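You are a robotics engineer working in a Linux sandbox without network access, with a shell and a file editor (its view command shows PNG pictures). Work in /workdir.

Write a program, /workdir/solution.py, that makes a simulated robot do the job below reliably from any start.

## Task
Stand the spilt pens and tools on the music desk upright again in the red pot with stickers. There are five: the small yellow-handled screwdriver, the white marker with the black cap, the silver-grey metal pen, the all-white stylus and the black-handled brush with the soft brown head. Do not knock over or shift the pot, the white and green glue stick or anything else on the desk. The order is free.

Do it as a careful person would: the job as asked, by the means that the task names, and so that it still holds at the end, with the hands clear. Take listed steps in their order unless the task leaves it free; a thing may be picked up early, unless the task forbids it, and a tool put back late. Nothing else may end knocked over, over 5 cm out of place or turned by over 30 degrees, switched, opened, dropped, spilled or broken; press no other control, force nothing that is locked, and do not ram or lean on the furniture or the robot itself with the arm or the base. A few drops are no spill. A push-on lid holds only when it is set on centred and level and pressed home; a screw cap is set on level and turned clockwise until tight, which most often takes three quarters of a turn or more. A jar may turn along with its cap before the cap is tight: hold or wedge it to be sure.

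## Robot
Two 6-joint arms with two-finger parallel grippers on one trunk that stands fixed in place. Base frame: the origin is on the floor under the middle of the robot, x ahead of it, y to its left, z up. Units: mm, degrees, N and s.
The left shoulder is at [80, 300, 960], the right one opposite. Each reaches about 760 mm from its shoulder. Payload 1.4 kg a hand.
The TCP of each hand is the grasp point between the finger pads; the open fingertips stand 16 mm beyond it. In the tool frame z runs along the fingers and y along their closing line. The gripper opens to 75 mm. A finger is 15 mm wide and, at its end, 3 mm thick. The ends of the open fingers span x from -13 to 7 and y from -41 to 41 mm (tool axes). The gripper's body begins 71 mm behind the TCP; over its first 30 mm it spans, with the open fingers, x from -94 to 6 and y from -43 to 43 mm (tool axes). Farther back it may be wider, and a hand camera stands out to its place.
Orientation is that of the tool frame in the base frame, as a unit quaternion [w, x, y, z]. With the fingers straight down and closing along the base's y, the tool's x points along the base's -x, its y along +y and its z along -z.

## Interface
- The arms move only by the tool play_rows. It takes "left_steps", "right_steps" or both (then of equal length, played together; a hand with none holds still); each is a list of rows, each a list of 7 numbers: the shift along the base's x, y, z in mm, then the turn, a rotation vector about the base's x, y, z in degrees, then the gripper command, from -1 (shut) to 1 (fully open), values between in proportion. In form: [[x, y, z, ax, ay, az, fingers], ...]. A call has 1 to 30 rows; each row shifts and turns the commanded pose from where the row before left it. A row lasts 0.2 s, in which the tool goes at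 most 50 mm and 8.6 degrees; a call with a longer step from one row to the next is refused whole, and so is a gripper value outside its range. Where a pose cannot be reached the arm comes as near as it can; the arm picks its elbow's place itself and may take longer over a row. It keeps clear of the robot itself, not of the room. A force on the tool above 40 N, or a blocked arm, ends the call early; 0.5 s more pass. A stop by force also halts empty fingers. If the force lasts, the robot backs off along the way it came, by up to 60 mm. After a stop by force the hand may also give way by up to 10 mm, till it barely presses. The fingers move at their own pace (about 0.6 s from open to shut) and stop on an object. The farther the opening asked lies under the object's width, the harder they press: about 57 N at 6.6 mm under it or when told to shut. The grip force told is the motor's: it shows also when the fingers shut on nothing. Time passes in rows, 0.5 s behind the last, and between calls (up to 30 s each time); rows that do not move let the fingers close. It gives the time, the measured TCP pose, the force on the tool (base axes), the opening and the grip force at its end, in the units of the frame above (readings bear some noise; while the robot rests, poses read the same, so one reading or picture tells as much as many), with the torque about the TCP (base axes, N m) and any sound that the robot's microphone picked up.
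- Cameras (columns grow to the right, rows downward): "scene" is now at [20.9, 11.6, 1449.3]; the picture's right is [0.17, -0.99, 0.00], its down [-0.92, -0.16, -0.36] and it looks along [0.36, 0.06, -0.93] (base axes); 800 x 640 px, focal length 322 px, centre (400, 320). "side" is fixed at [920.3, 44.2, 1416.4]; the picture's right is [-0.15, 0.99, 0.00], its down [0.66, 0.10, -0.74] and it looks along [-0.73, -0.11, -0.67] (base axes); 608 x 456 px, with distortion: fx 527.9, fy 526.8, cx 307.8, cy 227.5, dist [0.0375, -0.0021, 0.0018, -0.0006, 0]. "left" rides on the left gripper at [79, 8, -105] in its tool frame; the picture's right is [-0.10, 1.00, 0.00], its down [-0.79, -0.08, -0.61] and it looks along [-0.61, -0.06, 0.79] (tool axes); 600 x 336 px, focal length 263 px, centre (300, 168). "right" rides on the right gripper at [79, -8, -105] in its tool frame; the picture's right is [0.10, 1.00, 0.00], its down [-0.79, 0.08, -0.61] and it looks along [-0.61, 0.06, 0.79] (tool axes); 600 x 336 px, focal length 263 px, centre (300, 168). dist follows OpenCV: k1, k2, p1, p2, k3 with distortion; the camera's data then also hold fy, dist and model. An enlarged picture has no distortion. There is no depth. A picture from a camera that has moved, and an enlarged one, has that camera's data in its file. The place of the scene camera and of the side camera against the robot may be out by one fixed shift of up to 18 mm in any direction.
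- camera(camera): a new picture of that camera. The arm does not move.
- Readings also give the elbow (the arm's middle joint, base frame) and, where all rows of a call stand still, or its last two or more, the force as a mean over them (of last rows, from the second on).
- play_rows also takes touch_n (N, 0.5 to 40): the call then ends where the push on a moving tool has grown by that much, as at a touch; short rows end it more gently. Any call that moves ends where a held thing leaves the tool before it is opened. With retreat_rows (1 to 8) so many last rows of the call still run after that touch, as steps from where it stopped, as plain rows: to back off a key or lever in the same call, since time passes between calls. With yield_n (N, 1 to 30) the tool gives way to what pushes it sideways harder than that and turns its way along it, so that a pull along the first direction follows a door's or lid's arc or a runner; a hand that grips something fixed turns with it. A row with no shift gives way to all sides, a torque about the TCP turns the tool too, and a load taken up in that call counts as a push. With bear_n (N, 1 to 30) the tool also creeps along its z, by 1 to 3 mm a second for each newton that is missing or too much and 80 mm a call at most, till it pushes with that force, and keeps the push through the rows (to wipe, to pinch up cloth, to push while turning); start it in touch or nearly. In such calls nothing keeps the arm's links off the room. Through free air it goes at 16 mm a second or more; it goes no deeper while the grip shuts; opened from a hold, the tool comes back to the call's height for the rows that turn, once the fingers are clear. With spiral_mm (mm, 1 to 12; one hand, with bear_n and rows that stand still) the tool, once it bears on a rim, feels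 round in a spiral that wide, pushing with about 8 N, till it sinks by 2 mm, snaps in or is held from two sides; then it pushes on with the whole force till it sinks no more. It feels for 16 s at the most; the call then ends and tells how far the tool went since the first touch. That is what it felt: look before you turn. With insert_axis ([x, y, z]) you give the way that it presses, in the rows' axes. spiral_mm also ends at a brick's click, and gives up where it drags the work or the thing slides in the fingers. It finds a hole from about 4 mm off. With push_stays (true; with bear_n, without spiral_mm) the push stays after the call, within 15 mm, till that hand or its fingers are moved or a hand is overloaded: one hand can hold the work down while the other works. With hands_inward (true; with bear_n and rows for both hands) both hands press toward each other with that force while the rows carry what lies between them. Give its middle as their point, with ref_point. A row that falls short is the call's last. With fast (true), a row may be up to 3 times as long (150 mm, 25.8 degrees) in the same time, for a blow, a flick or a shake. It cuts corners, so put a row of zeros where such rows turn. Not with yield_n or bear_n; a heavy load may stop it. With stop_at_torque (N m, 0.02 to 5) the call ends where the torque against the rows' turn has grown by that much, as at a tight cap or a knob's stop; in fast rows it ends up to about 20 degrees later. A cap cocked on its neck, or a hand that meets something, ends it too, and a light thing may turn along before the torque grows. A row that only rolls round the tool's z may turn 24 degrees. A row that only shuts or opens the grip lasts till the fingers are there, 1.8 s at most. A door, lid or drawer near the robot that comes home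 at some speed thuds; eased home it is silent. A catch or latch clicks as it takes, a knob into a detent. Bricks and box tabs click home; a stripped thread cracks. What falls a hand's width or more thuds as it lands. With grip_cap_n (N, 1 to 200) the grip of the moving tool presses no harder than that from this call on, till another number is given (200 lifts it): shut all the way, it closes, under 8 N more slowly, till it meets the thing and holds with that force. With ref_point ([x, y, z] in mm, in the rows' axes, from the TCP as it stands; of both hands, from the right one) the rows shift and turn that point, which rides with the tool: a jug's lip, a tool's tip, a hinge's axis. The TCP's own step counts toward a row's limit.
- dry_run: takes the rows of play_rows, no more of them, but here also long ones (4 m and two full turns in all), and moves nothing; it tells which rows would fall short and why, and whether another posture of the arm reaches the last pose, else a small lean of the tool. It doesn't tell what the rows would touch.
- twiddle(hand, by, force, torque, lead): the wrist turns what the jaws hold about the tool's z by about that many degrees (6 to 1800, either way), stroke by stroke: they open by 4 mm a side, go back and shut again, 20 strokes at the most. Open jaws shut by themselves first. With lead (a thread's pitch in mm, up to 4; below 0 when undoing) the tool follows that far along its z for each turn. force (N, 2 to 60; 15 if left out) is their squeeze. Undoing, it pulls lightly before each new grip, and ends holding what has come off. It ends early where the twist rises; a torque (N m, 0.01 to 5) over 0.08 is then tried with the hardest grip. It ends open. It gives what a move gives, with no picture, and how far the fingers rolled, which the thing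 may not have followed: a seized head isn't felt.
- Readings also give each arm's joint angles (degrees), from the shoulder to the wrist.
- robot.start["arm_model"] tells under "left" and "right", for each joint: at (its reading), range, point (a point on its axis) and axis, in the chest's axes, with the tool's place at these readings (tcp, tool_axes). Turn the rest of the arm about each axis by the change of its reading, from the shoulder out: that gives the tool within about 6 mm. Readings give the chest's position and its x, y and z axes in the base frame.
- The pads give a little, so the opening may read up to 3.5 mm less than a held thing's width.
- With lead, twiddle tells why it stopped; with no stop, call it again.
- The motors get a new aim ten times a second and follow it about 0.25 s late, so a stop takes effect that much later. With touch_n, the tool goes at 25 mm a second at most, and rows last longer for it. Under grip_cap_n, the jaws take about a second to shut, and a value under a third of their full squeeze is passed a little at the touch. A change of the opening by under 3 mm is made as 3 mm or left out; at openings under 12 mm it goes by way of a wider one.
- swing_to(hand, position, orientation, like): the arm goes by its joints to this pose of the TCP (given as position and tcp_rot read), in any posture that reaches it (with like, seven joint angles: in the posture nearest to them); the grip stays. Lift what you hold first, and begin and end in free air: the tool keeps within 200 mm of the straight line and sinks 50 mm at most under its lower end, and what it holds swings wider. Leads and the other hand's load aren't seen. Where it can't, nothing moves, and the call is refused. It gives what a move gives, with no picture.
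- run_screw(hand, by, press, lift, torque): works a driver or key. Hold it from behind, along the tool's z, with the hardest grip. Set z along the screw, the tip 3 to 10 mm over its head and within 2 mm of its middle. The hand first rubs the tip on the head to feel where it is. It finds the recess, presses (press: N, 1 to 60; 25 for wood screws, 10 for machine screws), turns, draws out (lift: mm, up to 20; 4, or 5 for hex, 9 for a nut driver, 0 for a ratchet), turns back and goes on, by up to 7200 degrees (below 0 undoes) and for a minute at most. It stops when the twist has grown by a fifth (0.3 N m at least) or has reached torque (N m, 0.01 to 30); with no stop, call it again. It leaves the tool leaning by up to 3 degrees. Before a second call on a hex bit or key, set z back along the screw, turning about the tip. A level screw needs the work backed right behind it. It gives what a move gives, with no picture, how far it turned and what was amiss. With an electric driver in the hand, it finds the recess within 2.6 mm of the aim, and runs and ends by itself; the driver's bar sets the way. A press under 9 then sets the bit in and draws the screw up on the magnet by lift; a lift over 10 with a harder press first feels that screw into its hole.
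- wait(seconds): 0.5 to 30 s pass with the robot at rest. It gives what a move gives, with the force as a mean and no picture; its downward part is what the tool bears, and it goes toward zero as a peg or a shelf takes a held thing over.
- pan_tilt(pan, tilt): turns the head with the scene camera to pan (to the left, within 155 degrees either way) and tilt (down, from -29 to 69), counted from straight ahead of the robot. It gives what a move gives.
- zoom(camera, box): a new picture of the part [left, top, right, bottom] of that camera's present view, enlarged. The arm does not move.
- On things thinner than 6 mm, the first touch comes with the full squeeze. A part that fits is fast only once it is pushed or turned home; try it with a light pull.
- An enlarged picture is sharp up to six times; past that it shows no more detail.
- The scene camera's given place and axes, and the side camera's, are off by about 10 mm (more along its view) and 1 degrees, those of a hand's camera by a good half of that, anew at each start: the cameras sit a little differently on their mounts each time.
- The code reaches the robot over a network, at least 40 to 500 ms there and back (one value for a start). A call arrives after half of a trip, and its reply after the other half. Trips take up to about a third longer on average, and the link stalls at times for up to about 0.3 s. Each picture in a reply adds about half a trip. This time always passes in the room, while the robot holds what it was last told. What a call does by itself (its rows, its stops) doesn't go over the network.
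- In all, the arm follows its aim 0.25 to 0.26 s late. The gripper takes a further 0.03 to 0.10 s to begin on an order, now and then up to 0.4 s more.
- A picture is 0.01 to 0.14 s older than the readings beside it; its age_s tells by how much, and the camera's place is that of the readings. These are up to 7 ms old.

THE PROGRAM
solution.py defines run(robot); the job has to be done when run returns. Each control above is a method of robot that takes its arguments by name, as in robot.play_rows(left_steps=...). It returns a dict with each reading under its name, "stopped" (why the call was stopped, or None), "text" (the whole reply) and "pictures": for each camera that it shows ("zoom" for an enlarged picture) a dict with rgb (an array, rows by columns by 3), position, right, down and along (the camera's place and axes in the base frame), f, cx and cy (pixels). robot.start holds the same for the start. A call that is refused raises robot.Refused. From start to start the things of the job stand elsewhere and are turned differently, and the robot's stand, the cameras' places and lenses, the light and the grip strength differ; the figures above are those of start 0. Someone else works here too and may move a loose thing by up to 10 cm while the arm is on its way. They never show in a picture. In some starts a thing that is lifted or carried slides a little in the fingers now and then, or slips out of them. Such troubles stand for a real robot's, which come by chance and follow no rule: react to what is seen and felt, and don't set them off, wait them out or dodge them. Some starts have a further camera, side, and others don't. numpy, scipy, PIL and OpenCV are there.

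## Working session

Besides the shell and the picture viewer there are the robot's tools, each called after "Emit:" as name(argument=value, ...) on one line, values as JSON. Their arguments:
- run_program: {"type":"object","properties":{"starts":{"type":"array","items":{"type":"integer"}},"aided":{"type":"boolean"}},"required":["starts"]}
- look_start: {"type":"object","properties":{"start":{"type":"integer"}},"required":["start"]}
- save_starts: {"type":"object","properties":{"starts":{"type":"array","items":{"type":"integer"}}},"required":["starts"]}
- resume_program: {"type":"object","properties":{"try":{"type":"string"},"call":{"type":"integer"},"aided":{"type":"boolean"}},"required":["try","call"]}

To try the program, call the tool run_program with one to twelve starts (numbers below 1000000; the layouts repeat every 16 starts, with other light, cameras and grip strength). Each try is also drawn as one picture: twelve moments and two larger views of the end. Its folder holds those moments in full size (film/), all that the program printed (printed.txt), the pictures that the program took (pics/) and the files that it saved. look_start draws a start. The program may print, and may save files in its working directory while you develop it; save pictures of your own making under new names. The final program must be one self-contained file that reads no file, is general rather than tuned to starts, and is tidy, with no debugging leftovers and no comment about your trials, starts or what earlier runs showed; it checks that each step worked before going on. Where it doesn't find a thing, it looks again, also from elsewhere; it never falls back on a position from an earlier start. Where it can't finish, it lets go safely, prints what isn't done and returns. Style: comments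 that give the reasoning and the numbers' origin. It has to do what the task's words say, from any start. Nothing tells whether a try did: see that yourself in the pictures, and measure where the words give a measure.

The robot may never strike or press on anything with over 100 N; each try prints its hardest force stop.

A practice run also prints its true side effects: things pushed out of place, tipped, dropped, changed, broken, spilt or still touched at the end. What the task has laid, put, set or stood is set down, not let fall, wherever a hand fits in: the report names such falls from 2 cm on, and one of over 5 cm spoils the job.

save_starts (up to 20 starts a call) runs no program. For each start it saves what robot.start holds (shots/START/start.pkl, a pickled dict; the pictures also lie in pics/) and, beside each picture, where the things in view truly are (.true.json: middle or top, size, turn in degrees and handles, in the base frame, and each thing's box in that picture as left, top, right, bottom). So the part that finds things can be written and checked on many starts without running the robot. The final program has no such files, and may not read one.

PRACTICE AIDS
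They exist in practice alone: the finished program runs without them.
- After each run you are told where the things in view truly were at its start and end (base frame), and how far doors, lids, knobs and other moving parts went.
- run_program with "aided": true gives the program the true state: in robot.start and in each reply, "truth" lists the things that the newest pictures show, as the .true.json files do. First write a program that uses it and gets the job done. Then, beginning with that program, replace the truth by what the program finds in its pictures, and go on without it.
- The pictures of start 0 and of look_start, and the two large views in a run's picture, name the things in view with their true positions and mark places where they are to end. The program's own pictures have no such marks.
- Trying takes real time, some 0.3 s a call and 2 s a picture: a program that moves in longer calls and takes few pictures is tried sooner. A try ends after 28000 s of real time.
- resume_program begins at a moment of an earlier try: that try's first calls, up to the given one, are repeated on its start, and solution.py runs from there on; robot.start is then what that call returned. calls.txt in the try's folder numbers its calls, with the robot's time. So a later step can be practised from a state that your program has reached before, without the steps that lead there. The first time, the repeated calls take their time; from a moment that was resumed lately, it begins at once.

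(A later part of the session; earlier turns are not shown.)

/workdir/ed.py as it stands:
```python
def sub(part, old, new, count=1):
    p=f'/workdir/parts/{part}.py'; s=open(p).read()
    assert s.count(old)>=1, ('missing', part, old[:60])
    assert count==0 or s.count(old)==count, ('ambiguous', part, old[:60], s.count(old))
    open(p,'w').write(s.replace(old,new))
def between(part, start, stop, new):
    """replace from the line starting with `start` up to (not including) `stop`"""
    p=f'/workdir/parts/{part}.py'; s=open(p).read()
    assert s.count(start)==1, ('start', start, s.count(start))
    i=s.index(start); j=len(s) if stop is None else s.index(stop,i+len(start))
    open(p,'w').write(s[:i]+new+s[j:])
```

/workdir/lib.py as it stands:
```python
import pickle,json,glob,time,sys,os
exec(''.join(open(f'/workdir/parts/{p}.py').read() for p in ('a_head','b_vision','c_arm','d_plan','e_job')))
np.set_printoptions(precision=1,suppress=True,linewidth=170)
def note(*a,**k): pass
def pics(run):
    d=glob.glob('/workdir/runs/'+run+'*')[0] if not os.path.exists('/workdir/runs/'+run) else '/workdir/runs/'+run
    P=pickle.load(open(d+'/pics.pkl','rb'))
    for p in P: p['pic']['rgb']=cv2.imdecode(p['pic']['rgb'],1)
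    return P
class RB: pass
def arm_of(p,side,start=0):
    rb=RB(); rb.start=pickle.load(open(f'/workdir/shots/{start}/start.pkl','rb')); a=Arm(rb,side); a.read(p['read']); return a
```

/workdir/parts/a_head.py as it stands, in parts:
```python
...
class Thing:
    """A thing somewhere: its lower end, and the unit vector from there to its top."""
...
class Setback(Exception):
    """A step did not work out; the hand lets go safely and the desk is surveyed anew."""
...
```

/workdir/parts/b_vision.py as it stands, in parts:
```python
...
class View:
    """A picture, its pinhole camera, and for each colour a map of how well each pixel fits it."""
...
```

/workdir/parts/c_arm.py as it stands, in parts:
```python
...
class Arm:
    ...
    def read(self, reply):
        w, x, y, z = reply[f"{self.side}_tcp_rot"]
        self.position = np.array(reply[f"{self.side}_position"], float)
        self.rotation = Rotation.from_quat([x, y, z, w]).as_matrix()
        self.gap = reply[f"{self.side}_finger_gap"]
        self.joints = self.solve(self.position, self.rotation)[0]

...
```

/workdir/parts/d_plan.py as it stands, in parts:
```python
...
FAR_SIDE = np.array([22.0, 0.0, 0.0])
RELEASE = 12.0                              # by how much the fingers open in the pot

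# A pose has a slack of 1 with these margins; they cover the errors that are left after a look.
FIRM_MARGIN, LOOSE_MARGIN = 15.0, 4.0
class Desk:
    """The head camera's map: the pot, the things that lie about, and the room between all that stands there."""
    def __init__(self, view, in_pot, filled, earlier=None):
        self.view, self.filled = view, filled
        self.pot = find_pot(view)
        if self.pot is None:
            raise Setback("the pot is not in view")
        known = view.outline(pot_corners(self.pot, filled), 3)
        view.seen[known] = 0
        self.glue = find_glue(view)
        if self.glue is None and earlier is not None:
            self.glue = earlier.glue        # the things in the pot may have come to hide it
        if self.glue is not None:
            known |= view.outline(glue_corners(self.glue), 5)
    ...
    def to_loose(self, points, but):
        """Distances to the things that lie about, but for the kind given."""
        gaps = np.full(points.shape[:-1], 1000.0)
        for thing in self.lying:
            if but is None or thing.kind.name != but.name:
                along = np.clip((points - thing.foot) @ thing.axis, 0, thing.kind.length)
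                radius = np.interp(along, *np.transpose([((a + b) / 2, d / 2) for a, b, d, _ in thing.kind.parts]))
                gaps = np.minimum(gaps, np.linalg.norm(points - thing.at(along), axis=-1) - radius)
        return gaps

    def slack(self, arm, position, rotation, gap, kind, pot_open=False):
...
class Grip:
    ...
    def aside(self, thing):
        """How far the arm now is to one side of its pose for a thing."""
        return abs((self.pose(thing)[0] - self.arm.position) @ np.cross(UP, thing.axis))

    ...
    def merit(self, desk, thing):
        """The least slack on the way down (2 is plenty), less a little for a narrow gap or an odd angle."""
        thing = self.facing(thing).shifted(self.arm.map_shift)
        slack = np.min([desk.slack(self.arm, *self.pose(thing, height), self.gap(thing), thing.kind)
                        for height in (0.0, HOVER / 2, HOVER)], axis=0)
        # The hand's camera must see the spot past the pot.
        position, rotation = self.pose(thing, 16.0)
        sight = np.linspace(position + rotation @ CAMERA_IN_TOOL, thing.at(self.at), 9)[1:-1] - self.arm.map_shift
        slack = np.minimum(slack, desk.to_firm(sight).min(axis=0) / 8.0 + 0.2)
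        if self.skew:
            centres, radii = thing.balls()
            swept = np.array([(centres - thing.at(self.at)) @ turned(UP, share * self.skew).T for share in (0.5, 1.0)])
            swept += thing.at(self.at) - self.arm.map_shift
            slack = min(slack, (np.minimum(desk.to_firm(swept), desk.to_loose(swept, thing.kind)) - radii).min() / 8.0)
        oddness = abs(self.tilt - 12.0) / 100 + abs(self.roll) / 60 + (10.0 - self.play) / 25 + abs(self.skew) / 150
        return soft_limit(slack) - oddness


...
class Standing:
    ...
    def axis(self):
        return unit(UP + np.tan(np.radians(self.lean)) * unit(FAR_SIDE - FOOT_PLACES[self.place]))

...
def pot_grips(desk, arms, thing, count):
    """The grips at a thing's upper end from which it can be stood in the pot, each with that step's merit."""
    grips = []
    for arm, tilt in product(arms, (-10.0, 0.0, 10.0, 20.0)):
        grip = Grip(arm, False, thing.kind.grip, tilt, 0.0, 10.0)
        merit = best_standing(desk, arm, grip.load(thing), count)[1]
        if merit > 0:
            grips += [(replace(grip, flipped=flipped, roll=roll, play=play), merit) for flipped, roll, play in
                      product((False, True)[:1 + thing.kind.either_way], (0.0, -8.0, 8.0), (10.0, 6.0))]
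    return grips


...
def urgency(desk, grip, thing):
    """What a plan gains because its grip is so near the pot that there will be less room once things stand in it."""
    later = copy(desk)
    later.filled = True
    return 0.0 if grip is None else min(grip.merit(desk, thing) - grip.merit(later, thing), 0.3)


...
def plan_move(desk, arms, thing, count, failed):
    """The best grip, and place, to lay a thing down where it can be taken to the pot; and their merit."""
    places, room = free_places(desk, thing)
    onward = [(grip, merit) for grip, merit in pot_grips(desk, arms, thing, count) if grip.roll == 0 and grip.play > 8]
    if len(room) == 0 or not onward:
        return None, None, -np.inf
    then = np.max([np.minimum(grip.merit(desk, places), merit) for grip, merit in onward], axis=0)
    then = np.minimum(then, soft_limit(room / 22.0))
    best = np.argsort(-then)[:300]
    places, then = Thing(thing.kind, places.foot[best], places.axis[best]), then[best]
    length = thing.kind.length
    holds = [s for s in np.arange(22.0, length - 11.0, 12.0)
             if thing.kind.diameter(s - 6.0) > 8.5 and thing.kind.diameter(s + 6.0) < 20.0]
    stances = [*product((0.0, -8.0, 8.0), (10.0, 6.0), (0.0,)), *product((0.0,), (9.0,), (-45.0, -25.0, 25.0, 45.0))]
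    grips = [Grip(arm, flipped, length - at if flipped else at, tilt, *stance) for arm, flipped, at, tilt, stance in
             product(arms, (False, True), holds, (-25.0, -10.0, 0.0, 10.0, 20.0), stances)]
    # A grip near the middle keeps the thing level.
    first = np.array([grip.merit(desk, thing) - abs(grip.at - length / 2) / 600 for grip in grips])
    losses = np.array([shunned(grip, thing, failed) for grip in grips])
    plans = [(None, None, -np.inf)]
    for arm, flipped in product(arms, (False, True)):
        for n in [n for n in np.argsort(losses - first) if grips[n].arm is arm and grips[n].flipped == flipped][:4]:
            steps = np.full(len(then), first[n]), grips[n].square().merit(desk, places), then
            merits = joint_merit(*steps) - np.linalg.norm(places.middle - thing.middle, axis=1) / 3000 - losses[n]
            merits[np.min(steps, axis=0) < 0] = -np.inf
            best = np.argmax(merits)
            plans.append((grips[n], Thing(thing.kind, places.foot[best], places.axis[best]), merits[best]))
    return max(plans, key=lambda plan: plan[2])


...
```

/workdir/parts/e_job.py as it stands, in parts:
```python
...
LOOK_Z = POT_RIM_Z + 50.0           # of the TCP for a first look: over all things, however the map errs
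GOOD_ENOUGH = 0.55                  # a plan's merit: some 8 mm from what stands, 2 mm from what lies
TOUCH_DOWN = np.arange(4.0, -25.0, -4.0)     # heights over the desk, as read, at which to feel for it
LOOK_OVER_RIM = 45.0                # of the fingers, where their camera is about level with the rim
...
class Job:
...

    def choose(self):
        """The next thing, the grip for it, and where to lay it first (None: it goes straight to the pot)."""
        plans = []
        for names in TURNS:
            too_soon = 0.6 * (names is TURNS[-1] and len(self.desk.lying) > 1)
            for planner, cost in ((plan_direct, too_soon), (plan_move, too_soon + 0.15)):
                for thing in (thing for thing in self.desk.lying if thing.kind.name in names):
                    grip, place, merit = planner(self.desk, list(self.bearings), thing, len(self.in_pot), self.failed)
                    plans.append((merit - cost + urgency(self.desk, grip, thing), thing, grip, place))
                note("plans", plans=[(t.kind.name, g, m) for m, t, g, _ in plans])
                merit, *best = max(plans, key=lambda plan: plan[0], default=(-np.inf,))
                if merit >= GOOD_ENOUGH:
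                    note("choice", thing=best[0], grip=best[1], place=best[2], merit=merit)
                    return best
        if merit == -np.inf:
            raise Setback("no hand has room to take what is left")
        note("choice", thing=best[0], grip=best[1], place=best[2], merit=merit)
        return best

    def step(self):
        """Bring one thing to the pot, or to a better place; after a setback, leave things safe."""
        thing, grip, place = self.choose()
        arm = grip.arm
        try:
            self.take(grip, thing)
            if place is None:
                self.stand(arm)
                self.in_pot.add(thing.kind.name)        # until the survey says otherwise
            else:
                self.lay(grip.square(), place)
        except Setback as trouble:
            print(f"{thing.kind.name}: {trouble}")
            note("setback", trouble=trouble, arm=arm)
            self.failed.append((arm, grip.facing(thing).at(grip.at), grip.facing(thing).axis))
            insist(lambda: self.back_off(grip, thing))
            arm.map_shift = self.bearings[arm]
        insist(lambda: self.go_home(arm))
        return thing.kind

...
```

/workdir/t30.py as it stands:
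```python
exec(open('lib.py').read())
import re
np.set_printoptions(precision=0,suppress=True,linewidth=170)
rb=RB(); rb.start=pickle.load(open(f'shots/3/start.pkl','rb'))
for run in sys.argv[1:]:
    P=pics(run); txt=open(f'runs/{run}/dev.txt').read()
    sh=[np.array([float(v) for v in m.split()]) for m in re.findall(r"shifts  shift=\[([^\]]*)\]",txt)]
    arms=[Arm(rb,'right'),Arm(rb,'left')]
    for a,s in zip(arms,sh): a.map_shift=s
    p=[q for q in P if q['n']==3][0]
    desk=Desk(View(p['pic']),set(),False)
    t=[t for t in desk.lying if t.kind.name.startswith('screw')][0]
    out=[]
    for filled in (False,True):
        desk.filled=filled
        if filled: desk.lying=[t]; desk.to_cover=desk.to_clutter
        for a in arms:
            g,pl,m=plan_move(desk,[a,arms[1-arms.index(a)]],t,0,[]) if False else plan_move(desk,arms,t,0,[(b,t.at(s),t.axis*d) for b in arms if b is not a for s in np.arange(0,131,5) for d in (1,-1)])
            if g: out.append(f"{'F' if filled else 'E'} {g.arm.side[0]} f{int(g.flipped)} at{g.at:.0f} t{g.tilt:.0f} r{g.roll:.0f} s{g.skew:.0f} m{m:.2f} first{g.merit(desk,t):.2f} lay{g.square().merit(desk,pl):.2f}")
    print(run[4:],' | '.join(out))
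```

View /workdir/runs/026_start209/film.png

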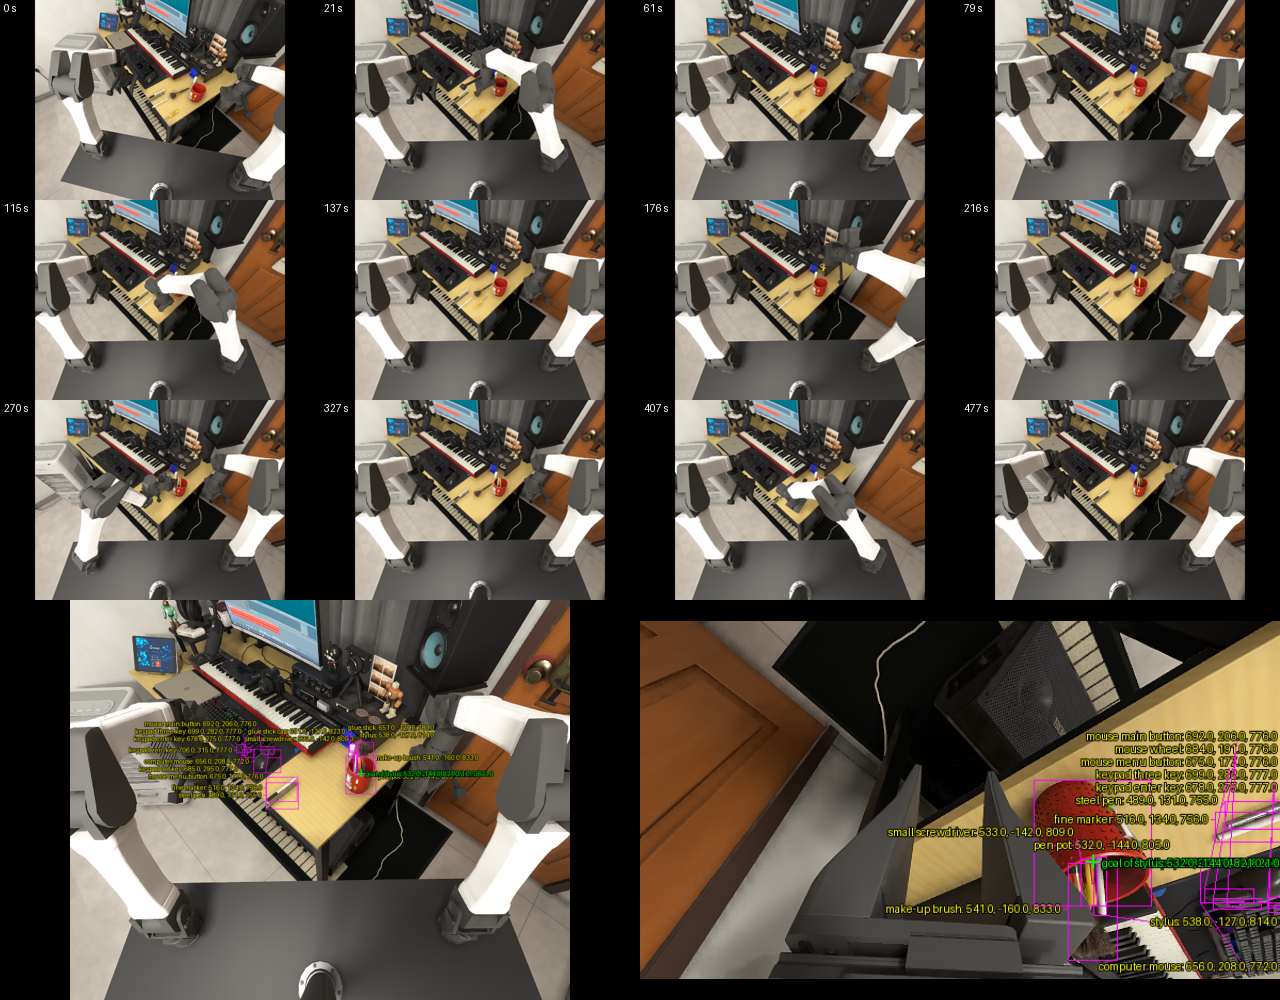

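```bash
cd /workdir && ls runs/026_start209/pics | tail -12; tail -8 runs/026_start209/calls.txt; cat runs/026_start209/pics/$(ls runs/026_start209/pics | grep zoom.json | tail -2 | head -1); cat mk.sh final.py; sed -n 270,280p runs/026_start200/calls.txt
```

```text
240_right.json
240_right.png
244_zoom.json
244_zoom.png
246_zoom.json
246_zoom.png
259_right.json
259_right.png
271_zoom.json
271_zoom.png
272_zoom.json
272_zoom.png
231 450.4 s play_rows
232 451.8 s play_rows
233 453.7 s play_rows
234 457.7 s play_rows
235 457.9 s zoom
236 466.6 s zoom
237 475.1 s play_rows
238 476.6 s play_rows
{"position": [40.3, 0.1, 1463.8], "right": [0.0017, -1.0, 0.0], "down": [-0.8489, -0.0015, -0.5286], "along": [0.5286, 0.0009, -0.8489], "f": 1009.7, "cx": 454.0, "cy": 243.0, "age_s": 0.032}#!/bin/bash
cd /workdir; cat parts/a_head.py parts/b_vision.py parts/c_arm.py parts/d_plan.py parts/e_job.py parts/z_dev.py > solution.py; python3 -m py_compile solution.py
import re,ast
src=''.join(open(f'/workdir/parts/{p}.py').read() for p in ('a_head','b_vision','c_arm','d_plan','e_job'))
src=src.replace('def note(*args, **kwargs):\n    pass\n\n\n','')
src='\n'.join(l for l in src.split('\n') if not re.match(r'\s*note\(.*\)$',l))
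assert 'note' not in src
src=src.rstrip('\n')+'\n'
tree=ast.parse(src)
open('/workdir/solution.py','w').write(src)
names=[n.id for n in ast.walk(tree) if isinstance(n,ast.Name) and isinstance(n.ctx,ast.Load)]+[n.attr for n in ast.walk(tree) if isinstance(n,ast.Attribute) and isinstance(n.ctx,ast.Load)]
for n in ast.walk(tree):
    if isinstance(n,(ast.FunctionDef,ast.ClassDef)) and n.name not in names and n.name not in('run','__init__'): print('unused def',n.name)
    if isinstance(n,ast.FunctionDef):
        loads={m.id for m in ast.walk(n) if isinstance(m,ast.Name) and isinstance(m.ctx,ast.Load)}
        for m in ast.walk(n):
            if isinstance(m,ast.Name) and isinstance(m.ctx,ast.Store) and m.id not in loads and m.id!='_': print('unused',n.name,m.id,m.lineno)
        for a in n.args.args:
            if a.arg not in loads and a.arg!='self': print('unused arg',n.name,a.arg)
for n in tree.body:
    if isinstance(n,ast.Assign):
        for m in ast.walk(n):
            if isinstance(m,ast.Name) and isinstance(m.ctx,ast.Store) and m.id not in names: print('unused const',m.id)
print('lines',src.count('\n'),'long',[(i+1,len(l)) for i,l in enumerate(src.split('\n')) if len(l)>120])
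270 408.0 s play_rows
271 409.2 s play_rows
272 409.4 s camera
273 410.5 s play_rows
274 410.6 s camera
275 412.0 s play_rows
276 413.2 s wait
277 414.2 s play_rows
278 416.0 s play_rows
279 422.0 s play_rows
280 422.1 s zoom
```

```bash
cd /workdir && cp -r parts parts_v1 && cat > e40.py <<'EOF'
exec(open('ed.py').read())
sub('d_plan','''        self.view, self.filled = view, filled
''','''        self.view, self.filled = view, filled
        self.give = 0.0                     # how far a finger may push aside a thing that lies about
''')
sub('d_plan','''                gaps = np.minimum(gaps, np.linalg.norm(points - thing.at(along), axis=-1) - radius)
        return gaps
''','''                gaps = np.minimum(gaps, np.linalg.norm(points - thing.at(along), axis=-1) - radius)
        return gaps + self.give
''')
sub('d_plan','''        # The hand's camera must see the spot past the pot.
''','''        # No neighbour may get between the fingers, which are 3 mm thick.
        nearest = desk.to_loose(thing.at(self.at) - self.arm.map_shift, thing.kind)
        slack = np.minimum(slack, (nearest - self.gap(thing) / 2 - 3.0) / LOOSE_MARGIN)
        # The hand's camera must see the spot past the pot.
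''')
sub('d_plan','''(0.0, -8.0, 8.0), (10.0, 6.0))]
    return grips''','''(0.0, -8.0, 8.0), PLAYS)]
    return grips''')
sub('d_plan','''    stances = [*product((0.0, -8.0, 8.0), (10.0, 6.0), (0.0,)),''','''    stances = [*product((0.0, -8.0, 8.0), PLAYS, (0.0,)),''')
sub('d_plan','''    holds = [s for s in np.arange(22.0, length - 11.0, 12.0)
''','''    holds = [s for s in np.linspace(12.0, length - 12.0, round(length / 12.0) - 1)
''')
sub('d_plan','''RELEASE = 12.0                              # by how much the fingers open in the pot
''','''RELEASE = 12.0                              # by how much the fingers open in the pot
PLAYS = (10.0, 6.0, 3.0)                    # for a Grip; the hand's camera steers the fingers to about 2 mm
''')
between('e_job','    def choose(self):','    def step(self):','''    def best_plan(self, desk):
        """The merit, the next thing, the grip for it, and where to lay it first (None: it goes straight to the pot)."""
        plans = [(-np.inf, None, None, None)]
        for names in TURNS:
            too_soon = 0.6 * (names is TURNS[-1] and len(desk.lying) > 1)
            for planner, cost in ((plan_direct, too_soon), (plan_move, too_soon + 0.15)):
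                for thing in (thing for thing in desk.lying if thing.kind.name in names):
                    grip, place, merit = planner(desk, list(self.bearings), thing, len(self.in_pot), self.failed)
                    plans.append((merit - cost + urgency(desk, grip, thing), thing, grip, place))
                note("plans", give=desk.give, plans=[(t.kind.name, g, m) for m, t, g, _ in plans[1:]])
                best = max(plans, key=lambda plan: plan[0])
                if best[0] >= GOOD_ENOUGH:
                    return best
        return best

    def choose(self):
        """The best plan.  Where things lie too close for a finger, it has to wedge the neighbour aside."""
        desk, plans = copy(self.desk), []
        for desk.give in (0.0, 4.0, 8.0, 12.0):
            merit, *plan = self.best_plan(desk)
            plans.append((merit - desk.give / 20, plan))
            if merit >= PASSABLE:
                break
        merit, plan = max(plans, key=lambda pair: pair[0])
        if merit == -np.inf:
            raise Setback("no hand has room to take what is left")
        note("choice", thing=plan[0], grip=plan[1], place=plan[2], merit=merit)
        return plan

''')
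sub('e_job','''GOOD_ENOUGH = 0.55                  # a plan's merit: some 8 mm from what stands, 2 mm from what lies
''','''GOOD_ENOUGH, PASSABLE = 0.55, 0.15  # of a plan's merit; the first is 8 mm from what stands, 2 mm from what lies
''')
EOF
python3 e40.py && cat > t31.py <<'EOF'
exec(open('lib.py').read())
def load(run,n):
    j=json.load(open(f'runs/{run}/pics/{n}.json')); j['rgb']=cv2.imread(f'runs/{run}/pics/{n}.png')[...,::-1].copy(); return j
rb=RB(); rb.start=pickle.load(open(f'shots/1/start.pkl','rb'))
arms=[Arm(rb,'right'),Arm(rb,'left')]
job=Job.__new__(Job); job.bearings={a:np.zeros(3) for a in arms}; job.failed=[]; job.in_pot={'screwdriver','stylus','brush'}
job.desk=Desk(View(load('026_start209','271_zoom')),job.in_pot,True)
for t in job.desk.lying: print(t.kind.name,t.foot,t.bearing)
def note(tag,**k):
    if tag=='plans': print(k['give'],[(n,None if g is None else (g.arm.side,g.flipped,g.at,g.tilt,g.roll,g.play,g.skew),round(float(m),2)) for n,g,m in k['plans']][-2:])
    if tag=='choice': g=k['grip']; print('choice',k['thing'].kind.name,(g.arm.side,g.flipped,g.at,g.tilt,g.roll,g.play,g.skew),k['place'] and k['place'].middle,k['merit'])
t0=time.time(); job.choose(); print(time.time()-t0)
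# touching, exactly side by side
a,b=job.desk.lying
side=np.cross(UP,a.axis); s=np.sign((b.middle-a.middle)@side)
ax=a.axis*np.sign(a.axis@b.axis)
b2=Thing(b.kind,a.middle+s*side*10-ax*b.kind.length/2,ax); job.desk.lying=[a,b2]
t0=time.time(); job.choose(); print(time.time()-t0)
EOF
python3 t31.py
```

```text
marker [478.8 188.4 756. ] -44.39200445743554
metal pen [450.9 188.1 755. ] -43.87705342032277
0.0 []
0.0 []
0.0 [('marker', None, -inf), ('metal pen', None, -inf)]
0.0 [('marker', ('left', False, np.float64(12.0), 0.0, 0.0, 3.0, 0.0), 0.26), ('metal pen', ('left', False, np.float64(12.0), 0.0, 0.0, 3.0, 0.0), 0.41)]
0.0 [('marker', ('left', False, np.float64(12.0), 0.0, 0.0, 3.0, 0.0), 0.26), ('metal pen', ('left', False, np.float64(12.0), 0.0, 0.0, 3.0, 0.0), 0.41)]
0.0 [('marker', ('left', False, np.float64(12.0), 0.0, 0.0, 3.0, 0.0), 0.26), ('metal pen', ('left', False, np.float64(12.0), 0.0, 0.0, 3.0, 0.0), 0.41)]
choice metal pen ('left', False, np.float64(12.0), 0.0, 0.0, 3.0, 0.0) [460.  60. 755.] 0.4059897443658269
8.7445228099823
0.0 []
0.0 []
0.0 [('marker', None, -inf), ('metal pen', None, -inf)]
0.0 [('marker', None, -inf), ('metal pen', None, -inf)]
0.0 [('marker', None, -inf), ('metal pen', None, -inf)]
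0.0 [('marker', None, -inf), ('metal pen', None, -inf)]
4.0 []
4.0 []
4.0 [('marker', None, -inf), ('metal pen', None, -inf)]
4.0 [('marker', None, -inf), ('metal pen', None, -inf)]
4.0 [('marker', None, -inf), ('metal pen', None, -inf)]
4.0 [('marker', None, -inf), ('metal pen', None, -inf)]
8.0 []
8.0 []
8.0 [('marker', None, -inf), ('metal pen', None, -inf)]
8.0 [('marker', None, -inf), ('metal pen', ('left', False, np.float64(12.0), 10.0, 0.0, 3.0, 0.0), 0.04)]
8.0 [('marker', None, -inf), ('metal pen', ('left', False, np.float64(12.0), 10.0, 0.0, 3.0, 0.0), 0.04)]
8.0 [('marker', None, -inf), ('metal pen', ('left', False, np.float64(12.0), 10.0, 0.0, 3.0, 0.0), 0.04)]
12.0 []
12.0 []
12.0 [('marker', None, -inf), ('metal pen', None, -inf)]
12.0 [('marker', ('left', False, np.float64(23.6), 0.0, 0.0, 3.0, 0.0), 0.56), ('metal pen', ('left', False, np.float64(37.0), 0.0, 0.0, 3.0, 0.0), 0.58)]
choice metal pen ('left', False, np.float64(37.0), 0.0, 0.0, 3.0, 0.0) [460.  60. 756.] -0.02336905478037543
36.15391993522644
```

```bash
cd /workdir && python3 t30.py 025_start131 025_start35 025_start67 025_start83 025_start99; mv parts parts_new; mv parts_v1 parts; python3 t30.py 025_start131 025_start35 025_start67 025_start83 025_start99; mv parts parts_v1; mv parts_new parts
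```

```text
start131 E r f1 at12 t0 r0 s-25 m0.26 first0.32 lay1.02 | E l f1 at24 t10 r0 s0 m0.69 first0.74 lay1.30 | F r f1 at12 t10 r0 s-25 m0.39 first0.30 lay1.35 | F l f1 at12 t20 r0 s0 m0.53 first0.49 lay1.30
start35 E r f1 at12 t0 r0 s-25 m0.24 first0.30 lay1.10 | E l f1 at24 t10 r0 s25 m0.56 first0.75 lay0.81 | F r f1 at24 t-10 r0 s-25 m0.24 first0.14 lay1.24 | F l f1 at12 t20 r0 s0 m0.31 first0.23 lay1.30
start67 E r f0 at71 t10 r0 s-45 m0.38 first0.30 lay1.23 | E l f1 at24 t10 r0 s0 m0.68 first0.75 lay1.30 | F r f0 at71 t10 r0 s-45 m0.46 first0.30 lay1.44 | F l f1 at12 t20 r0 s25 m0.49 first0.45 lay1.26
start83 E r f1 at12 t10 r0 s-25 m0.38 first0.47 lay0.61 | E l f1 at12 t10 r0 s0 m0.46 first0.56 lay0.65 | F r f1 at24 t0 r0 s-25 m0.43 first0.35 lay1.34 | F l f0 at71 t0 r0 s-45 m0.24 first0.11 lay1.27
start99 E r f1 at12 t0 r0 s-25 m0.28 first0.32 lay1.34 | E l f1 at24 t10 r8 s0 m0.64 first0.71 lay0.87 | F r f1 at12 t10 r0 s-25 m0.34 first0.25 lay1.32 | F l f1 at12 t20 r8 s0 m0.56 first0.55 lay1.07
start131 E r f1 at12 t0 r0 s-25 m0.26 first0.32 lay1.20 | E l f1 at24 t10 r0 s0 m0.69 first0.75 lay1.30 | F r f1 at12 t10 r0 s-25 m0.39 first0.30 lay1.35 | F l f1 at12 t20 r0 s0 m0.53 first0.49 lay1.30
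start35 E r f1 at12 t0 r0 s-25 m0.24 first0.30 lay1.10 | E l f1 at24 t10 r0 s25 m0.56 first0.75 lay0.81 | F r f1 at24 t-10 r0 s-25 m0.26 first0.15 lay1.24 | F l f1 at12 t20 r0 s0 m0.31 first0.23 lay1.30
start67 E r f0 at70 t10 r0 s-45 m0.42 first0.35 lay1.22 | E l f1 at24 t10 r0 s0 m0.68 first0.74 lay1.31 | F r f0 at70 t10 r0 s-45 m0.50 first0.35 lay1.44 | F l f1 at12 t20 r0 s25 m0.49 first0.45 lay1.26
start83 E r f1 at12 t10 r0 s-25 m0.39 first0.47 lay1.23 | E l f1 at12 t10 r0 s0 m0.47 first0.56 lay0.73 | F r f1 at12 t10 r0 s-25 m0.42 first0.36 lay1.35 | F l f0 at70 t0 r0 s-45 m0.26 first0.13 lay1.26
start99 E r f1 at12 t0 r0 s-25 m0.28 first0.32 lay1.34 | E l f1 at24 t10 r8 s0 m0.65 first0.72 lay0.87 | F r f1 at12 t10 r0 s-25 m0.34 first0.25 lay1.32 | F l f1 at12 t20 r8 s0 m0.56 first0.55 lay1.07
```

```bash
cd /workdir && ./mk.sh
```

```text
(no output)
```

Emit:
run_program(starts=[200,209,210,211], aided=true)

```text
start 200: the program ran to its end; ended at 398 s after 267 calls; force stops 0; side effects: none; picture: runs/027_start200/film.png
truly, at the start (base frame, mm): make-up brush middle [432.0, -28.0, 766.0], turned -98.0 degrees; pen pot middle [534.0, -64.0, 805.0], turned 2.0 degrees; small screwdriver middle [295.0, -90.0, 756.0], turned -90.0 degrees; fine marker middle [320.0, 110.0, 756.0], turned -90.0 degrees; steel pen middle [297.0, 85.0, 755.0], turned -90.0 degrees; stylus middle [293.0, 33.0, 754.0], turned -90.0 degrees; mouse main button middle [394.0, 285.0, 776.0], slid to -0.0 (shut 0.0, open 1.0); keypad minus key middle [402.0, 324.0, 777.0], slid to -0.0 (shut 0.0, open 4.0); mouse wheel middle [398.0, 269.0, 776.0], turned to -0.0 degrees (shut 0.0, open 360.0); keypad plus key middle [373.0, 324.0, 777.0], slid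 to -0.0 (shut 0.0, open 4.0); keypad star key middle [402.0, 343.0, 777.0], slid to -0.0 (shut 0.0, open 4.0); keypad nine key middle [383.0, 343.0, 777.0], slid to -0.0 (shut 0.0, open 4.0); mouse menu button middle [402.0, 253.0, 776.0], slid to -0.0 (shut 0.0, open 1.0); keypad six key middle [364.0, 343.0, 777.0], slid to -0.0 (shut 0.0, open 4.0); keypad slash key middle [402.0, 361.0, 777.0], slid to -0.0 (shut 0.0, open 4.0); keypad eight key middle [383.0, 362.0, 777.0], slid to -0.0 (shut 0.0, open 4.0)
truly, at the end (base frame, mm): make-up brush middle [518.0, -57.0, 829.0], turned 120.0 degrees; pen pot middle [535.0, -63.0, 805.0], turned 1.0 degrees; small screwdriver middle [536.0, -60.0, 810.0], turned -50.0 degrees; fine marker middle [550.0, -71.0, 820.0], turned -121.0 degrees; steel pen middle [545.0, -50.0, 823.0], turned -143.0 degrees; stylus middle [551.0, -45.0, 816.0], turned 124.0 degrees; mouse main button middle [394.0, 285.0, 776.0], slid to -0.0 (shut 0.0, open 1.0); keypad minus key middle [402.0, 324.0, 777.0], slid to -0.0 (shut 0.0, open 4.0); mouse wheel middle [398.0, 269.0, 776.0], turned to -0.0 degrees (shut 0.0, open 360.0); keypad plus key middle [373.0, 324.0, 777.0], slid to -0.0 (shut 0.0, open 4.0); keypad star key middle [402.0, 343.0, 777.0], slid to -0.0 (shut 0.0, open 4.0); keypad nine key middle [383.0, 343.0, 777.0], slid to -0.0 (shut 0.0, open 4.0); mouse menu button middle [402.0, 253.0, 776.0], slid to -0.0 (shut 0.0, open 1.0); keypad six key middle [364.0, 343.0, 777.0], slid to -0.0 (shut 0.0, open 4.0); keypad slash key middle [402.0, 361.0, 777.0], slid to -0.0 (shut 0.0, open 4.0); keypad eight key middle [383.0, 362.0, 777.0], slid to -0.0 (shut 0.0, open 4.0)
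truly, parts that move: mouse main button slides from 0 (shut) to 1 (open) mm: -0 at the start, -0 to -0 on the way, -0 at the end; keypad minus key slides from 0 (shut) to 4 (open) mm: -0 at the start, -0 to -0 on the way, -0 at the end; mouse wheel turns from 0 (shut) to 360 (open) degrees: -0 at the start, -0 to -0 on the way, -0 at the end; keypad plus key slides from 0 (shut) to 4 (open) mm: -0 at the start, -0 to -0 on the way, -0 at the end; keypad star key slides from 0 (shut) to 4 (open) mm: -0 at the start, -0 to -0 on the way, -0 at the end; keypad nine key slides from 0 (shut) to 4 (open) mm: -0 at the start, -0 to -0 on the way, -0 at the end; mouse menu button slides from 0 (shut) to 1 (open) mm: -0 at the start, -0 to -0 on the way, -0 at the end; keypad six key slides from 0 (shut) to 4 (open) mm: -0 at the start, -0 to -0 on the way, -0 at the end
All five stand in the pot.

start 209: the program ran to its end; ended at 596 s after 329 calls; force stops 0; side effects: none; picture: runs/027_start209/film.png
truly, at the start (base frame, mm): make-up brush middle [558.0, -35.0, 766.0], turned 132.0 degrees; pen pot middle [532.0, -144.0, 805.0], turned -148.0 degrees; small screwdriver middle [357.0, 11.0, 756.0], turned -135.0 degrees; fine marker middle [516.0, 134.0, 756.0], turned -135.0 degrees; steel pen middle [482.0, 133.0, 755.0], turned -135.0 degrees; stylus middle [442.0, 99.0, 754.0], turned -135.0 degrees; computer mouse middle [656.0, 208.0, 772.0], turned -121.0 degrees; keypad enter key middle [678.0, 275.0, 777.0], slid to -0.0 (shut 0.0, open 4.0); keypad dot key middle [685.0, 295.0, 777.0], slid to -0.0 (shut 0.0, open 4.0); glue stick cap middle [651.0, -127.0, 823.0], turned -135.0 degrees; keypad three key middle [699.0,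 282.0, 777.0], slid to -0.0 (shut 0.0, open 4.0); mouse menu button middle [675.0, 177.0, 776.0], slid to -0.0 (shut 0.0, open 1.0); glue stick middle [651.0, -127.0, 780.0], turned -135.0 degrees; mouse wheel middle [684.0, 191.0, 776.0], turned to -0.0 degrees (shut 0.0, open 360.0); keypad zero key middle [706.0, 315.0, 777.0], slid to -0.0 (shut 0.0, open 4.0); mouse main button middle [692.0, 206.0, 776.0], slid to -0.0 (shut 0.0, open 1.0)
truly, at the end (base frame, mm): make-up brush middle [537.0, -157.0, 837.0], turned 34.0 degrees; pen pot middle [532.0, -144.0, 805.0], turned -148.0 degrees; small screwdriver middle [532.0, -140.0, 810.0], turned -176.0 degrees; fine marker middle [544.0, -149.0, 819.0], turned 76.0 degrees; steel pen middle [541.0, -124.0, 822.0], turned -128.0 degrees; stylus middle [531.0, -130.0, 817.0], turned 100.0 degrees; computer mouse middle [656.0, 208.0, 772.0], turned -121.0 degrees; keypad enter key middle [678.0, 275.0, 777.0], slid to -0.0 (shut 0.0, open 4.0); keypad dot key middle [685.0, 295.0, 777.0], slid to -0.0 (shut 0.0, open 4.0); glue stick cap middle [651.0, -127.0, 823.0], turned -135.0 degrees; keypad three key middle [699.0, 282.0, 777.0], slid to -0.0 (shut 0.0, open 4.0); mouse menu button middle [675.0, 177.0, 776.0], slid to -0.0 (shut 0.0, open 1.0); glue stick middle [651.0, -127.0, 780.0], turned -135.0 degrees; mouse wheel middle [684.0, 191.0, 776.0], turned to -0.0 degrees (shut 0.0, open 360.0); keypad zero key middle [706.0, 315.0, 777.0], slid to -0.0 (shut 0.0, open 4.0); mouse main button middle [692.0, 206.0, 776.0], slid to -0.0 (shut 0.0, open 1.0)
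truly, parts that move: keypad enter key slides from 0 (shut) to 4 (open) mm: -0 at the start, -0 to -0 on the way, -0 at the end; keypad dot key slides from 0 (shut) to 4 (open) mm: -0 at the start, -0 to -0 on the way, -0 at the end; keypad three key slides from 0 (shut) to 4 (open) mm: -0 at the start, -0 to -0 on the way, -0 at the end; mouse menu button slides from 0 (shut) to 1 (open) mm: -0 at the start, -0 to -0 on the way, -0 at the end; mouse wheel turns from 0 (shut) to 360 (open) degrees: -0 at the start, -0 to -0 on the way, -0 at the end; keypad zero key slides from 0 (shut) to 4 (open) mm: -0 at the start, -0 to -0 on the way, -0 at the end; mouse main button slides from 0 (shut) to 1 (open) mm: -0 at the start, -0 to -0 on the way, -0 at the end; last c piano key turns from 0 (shut) to 3 (open) degrees: -0 at the start, -0 to -0 on the way, -0 at the end
screwdriver: it is no longer under the fingers
All five stand in the pot.

start 210: the program ran to its end; ended at 435 s after 268 calls; force stops 0; side effects: none; picture: runs/027_start210/film.png
truly, at the start (base frame, mm): make-up brush middle [506.0, 123.0, 766.0], turned -83.0 degrees; pen pot middle [548.0, -41.0, 805.0], turned -108.0 degrees; small screwdriver middle [345.0, -40.0, 756.0], turned -90.0 degrees; fine marker middle [370.0, 160.0, 756.0], turned -90.0 degrees; steel pen middle [347.0, 135.0, 755.0], turned -90.0 degrees; stylus middle [343.0, 83.0, 754.0], turned -90.0 degrees; computer mouse middle [417.0, 311.0, 772.0], turned -76.0 degrees; mouse wheel middle [448.0, 319.0, 776.0], turned to -0.0 degrees (shut 0.0, open 360.0); mouse menu button middle [452.0, 303.0, 776.0], slid to -0.0 (shut 0.0, open 1.0); mouse main button middle [444.0, 335.0, 776.0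], slid to -0.0 (shut 0.0, open 1.0); keypad enter key middle [385.0, 374.0, 777.0], slid to -0.0 (shut 0.0, open 4.0); keypad plus key middle [423.0, 374.0, 777.0], slid to -0.0 (shut 0.0, open 4.0); keypad minus key middle [452.0, 374.0, 777.0], slid to -0.0 (shut 0.0, open 4.0); keypad three key middle [395.0, 393.0, 777.0], slid to -0.0 (shut 0.0, open 4.0); keypad six key middle [414.0, 393.0, 777.0], slid to -0.0 (shut 0.0, open 4.0); keypad dot key middle [376.0, 393.0, 777.0], slid to -0.0 (shut 0.0, open 4.0)
truly, at the end (base frame, mm): make-up brush middle [561.0, -54.0, 834.0], turned 26.0 degrees; pen pot middle [548.0, -41.0, 805.0], turned -108.0 degrees; small screwdriver middle [548.0, -39.0, 810.0], turned -23.0 degrees; fine marker middle [537.0, -64.0, 821.0], turned -134.0 degrees; steel pen middle [534.0, -48.0, 820.0], turned -158.0 degrees; stylus middle [540.0, -53.0, 812.0], turned -136.0 degrees; computer mouse middle [417.0, 311.0, 772.0], turned -76.0 degrees; mouse wheel middle [448.0, 319.0, 776.0], turned to -0.0 degrees (shut 0.0, open 360.0); mouse menu button middle [452.0, 303.0, 776.0], slid to -0.0 (shut 0.0, open 1.0); mouse main button middle [444.0, 335.0, 776.0], slid to -0.0 (shut 0.0, open 1.0); keypad enter key middle [385.0, 374.0, 777.0], slid to -0.0 (shut 0.0, open 4.0); keypad plus key middle [423.0, 374.0, 777.0], slid to -0.0 (shut 0.0, open 4.0); keypad minus key middle [452.0, 374.0, 777.0], slid to -0.0 (shut 0.0, open 4.0); keypad three key middle [395.0, 393.0, 777.0], slid to -0.0 (shut 0.0, open 4.0); keypad six key middle [414.0, 393.0, 777.0], slid to -0.0 (shut 0.0, open 4.0); keypad dot key middle [376.0, 393.0, 777.0], slid to -0.0 (shut 0.0, open 4.0)
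truly, parts that move: mouse wheel turns from 0 (shut) to 360 (open) degrees: -0 at the start, -0 to -0 on the way, -0 at the end; mouse menu button slides from 0 (shut) to 1 (open) mm: -0 at the start, -0 to -0 on the way, -0 at the end; mouse main button slides from 0 (shut) to 1 (open) mm: -0 at the start, -0 to -0 on the way, -0 at the end; keypad enter key slides from 0 (shut) to 4 (open) mm: -0 at the start, -0 to -0 on the way, -0 at the end; keypad plus key slides from 0 (shut) to 4 (open) mm: -0 at the start, -0 to -0 on the way, -0 at the end; keypad minus key slides from 0 (shut) to 4 (open) mm: -0 at the start, -0 to -0 on the way, -0 at the end; keypad three key slides from 0 (shut) to 4 (open) mm: -0 at the start, -0 to -0 on the way, -0 at the end; keypad six key slides from 0 (shut) to 4 (open) mm: -0 at the start, -0 to -0 on the way, -0 at the end
All five stand in the pot.

start 211: the program ran to its end; ended at 591 s after 395 calls; force stops 0; side effects: none; picture: runs/027_start211/film.png
truly, at the start (base frame, mm): make-up brush middle [491.0, 29.0, 766.0], turned -169.0 degrees; pen pot middle [381.0, -112.0, 805.0], turned 158.0 degrees; small screwdriver middle [245.0, -140.0, 756.0], turned -90.0 degrees; fine marker middle [270.0, 60.0, 756.0], turned -90.0 degrees; steel pen middle [247.0, 35.0, 755.0], turned -90.0 degrees; stylus middle [243.0, -17.0, 754.0], turned -90.0 degrees; keypad slash key middle [352.0, 311.0, 777.0], slid to -0.0 (shut 0.0, open 4.0); keypad star key middle [352.0, 293.0, 777.0], slid to -0.0 (shut 0.0, open 4.0); keypad number-lock key middle [352.0, 330.0, 777.0], slid to -0.0 (shut 0.0, open 4.0); keypad minus key middle [352.0, 274.0, 777.0], slid to -0.0 (shut 0.0, open 4.0);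 pause key middle [379.0, 354.0, 777.0], slid to -0.0 (shut 0.0, open 4.0); keypad eight key middle [333.0, 312.0, 777.0], slid to -0.0 (shut 0.0, open 4.0); keypad nine key middle [333.0, 293.0, 777.0], slid to -0.0 (shut 0.0, open 4.0); page-up key middle [352.0, 354.0, 777.0], slid to -0.0 (shut 0.0, open 4.0); keypad seven key middle [333.0, 331.0, 777.0], slid to -0.0 (shut 0.0, open 4.0); scroll key middle [379.0, 373.0, 777.0], slid to -0.0 (shut 0.0, open 4.0)
truly, at the end (base frame, mm): make-up brush middle [393.0, -135.0, 835.0], turned -3.0 degrees; pen pot middle [389.0, -112.0, 805.0], turned 159.0 degrees; small screwdriver middle [389.0, -118.0, 810.0], turned 151.0 degrees; fine marker middle [394.0, -99.0, 818.0], turned -154.0 degrees; steel pen middle [409.0, -116.0, 823.0], turned -65.0 degrees; stylus middle [392.0, -86.0, 816.0], turned 14.0 degrees; keypad star key middle [352.0, 293.0, 777.0], slid to -0.0 (shut 0.0, open 4.0); keypad slash key middle [352.0, 311.0, 777.0], slid to -0.0 (shut 0.0, open 4.0); keypad minus key middle [352.0, 274.0, 777.0], slid to -0.0 (shut 0.0, open 4.0); keypad number-lock key middle [352.0, 330.0, 777.0], slid to -0.0 (shut 0.0, open 4.0); pause key middle [379.0, 354.0, 777.0], slid to -0.0 (shut 0.0, open 4.0); keypad nine key middle [333.0, 293.0, 777.0], slid to -0.0 (shut 0.0, open 4.0); keypad eight key middle [333.0, 312.0, 777.0], slid to -0.0 (shut 0.0, open 4.0); page-up key middle [352.0, 354.0, 777.0], slid to -0.0 (shut 0.0, open 4.0); keypad seven key middle [333.0, 331.0, 777.0], slid to -0.0 (shut 0.0, open 4.0); scroll key middle [379.0, 373.0, 777.0], slid to -0.0 (shut 0.0, open 4.0)
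truly, parts that move: keypad slash key slides from 0 (shut) to 4 (open) mm: -0 at the start, -0 to -0 on the way, -0 at the end; keypad star key slides from 0 (shut) to 4 (open) mm: -0 at the start, -0 to -0 on the way, -0 at the end; keypad number-lock key slides from 0 (shut) to 4 (open) mm: -0 at the start, -0 to -0 on the way, -0 at the end; keypad minus key slides from 0 (shut) to 4 (open) mm: -0 at the start, -0 to -0 on the way, -0 at the end; pause key slides from 0 (shut) to 4 (open) mm: -0 at the start, -0 to -0 on the way, -0 at the end; keypad eight key slides from 0 (shut) to 4 (open) mm: -0 at the start, -0 to -0 on the way, -0 at the end; keypad nine key slides from 0 (shut) to 4 (open) mm: -0 at the start, -0 to -0 on the way, -0 at the end; page-up key slides from 0 (shut) to 4 (open) mm: -0 at the start, -0 to -0 on the way, -0 at the end
screwdriver: the left arm cannot reach [ 274. -148.  782.]
All five stand in the pot.
```

```bash
cd /workdir && ls runs/026_start200/pics/*.png | sed 's/.*\///' | tr '\n' ' ' | tail -c 700; echo; grep -n "camera\|zoom" runs/026_start200/calls.txt | tail -30 | tr '\n' ' '; cat runs/026_start200/printed.txt; cat mont.py
```

```text
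png 143_zoom.png 144_zoom.png 148_left.png 151_left.png 153_left.png 156_left.png 158_left.png 163_left.png 170_zoom.png 171_zoom.png 175_right.png 178_right.png 180_right.png 182_right.png 184_right.png 188_right.png 193_zoom.png 195_zoom.png 197_zoom.png 200_zoom.png 215_right.png 223_zoom.png 224_zoom.png 228_left.png 231_left.png 233_left.png 239_left.png 244_zoom.png 246_zoom.png 260_left.png 272_zoom.png 273_zoom.png 276_left.png 279_left.png 282_left.png 287_left.png 291_left.png 301_zoom.png 302_zoom.png 305_left.png 309_left.png 311_left.png 317_zoom.png 318_zoom.png 322_left.png 325_left.png 327_left.png 331_left.png 335_zoom.png 337_zoom.png 350_left.png 360_zoom.png 361_zoom.png 
197:197 301.5 s camera 200:200 304.0 s camera 202:202 305.2 s camera 208:208 310.2 s camera 212:212 319.7 s zoom 214:214 321.7 s zoom 227:227 334.3 s camera 238:238 349.6 s zoom 239:239 355.6 s zoom 242:242 364.7 s camera 245:245 367.2 s camera 247:247 368.3 s camera 252:252 372.0 s camera 256:256 379.1 s camera 265:265 393.3 s zoom 266:266 398.8 s zoom 269:269 406.8 s camera 272:272 409.4 s camera 274:274 410.6 s camera 280:280 422.1 s zoom 281:281 427.7 s zoom 284:284 434.7 s camera 287:287 437.4 s camera 289:289 438.6 s camera 293:293 442.0 s camera 297:297 451.9 s zoom 299:299 453.5 s zoom 311:311 466.5 s camera 321:321 482.0 s zoom 322:322 485.7 s zoom marker: the left arm stopped: stopped in row 8 (left hand): the held thing left the tool; the commanded pose is now the measured one
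metal pen: the fingers missed it
brush: the left arm stopped: stopped in row 3 (left hand): the force on the tool passed its limit at 40 N (the readings are from after the stop); the commanded pose is now the measured one
All five stand in the pot.
import sys,glob,cv2,numpy as np
# usage: mont.py rundir n1 n2 ... [-w width] [-c x0,y0,x1,y1 (crop for head views)]
a=sys.argv[1:]; W=600; crop=None; cols=2
if '-w' in a: i=a.index('-w'); W=int(a[i+1]); del a[i:i+2]
if '-n' in a: i=a.index('-n'); cols=int(a[i+1]); del a[i:i+2]
if '-c' in a: i=a.index('-c'); crop=[int(v) for v in a[i+1].split(',')]; del a[i:i+2]
ims=[]; d=None
for x in a:
    if '_' in x: d=glob.glob('runs/'+x+'*')[0] if not glob.glob('runs/'+x) else 'runs/'+x; continue
    for f in sorted(glob.glob(f'{d}/d{int(x):03d}_*.jpg') if x.isdigit() else glob.glob(f'{d}/d*_{x}.jpg')):
        im=cv2.imread(f)
        if crop and im.shape[0]>400: im=im[crop[1]:crop[3],crop[0]:crop[2]]
        im=cv2.resize(im,(W,round(im.shape[0]*W/im.shape[1])),interpolation=cv2.INTER_AREA if W<im.shape[1] else cv2.INTER_CUBIC)
        cv2.putText(im,d.split('start')[-1]+' '+f.split('/')[-1][1:-4],(3,14),0,0.45,(0,255,0),1); ims.append(im)
rows=[]
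for i in range(0,len(ims),cols):
    r=ims[i:i+cols]; h=max(m.shape[0] for m in r)
    r=[np.pad(m,((0,h-m.shape[0]),(0,0),(0,0))) for m in r]+[np.zeros((h,W,3),np.uint8)]*(cols-len(r))
    rows.append(np.hstack(r))
cv2.imwrite('v.png',np.vstack(rows))
```

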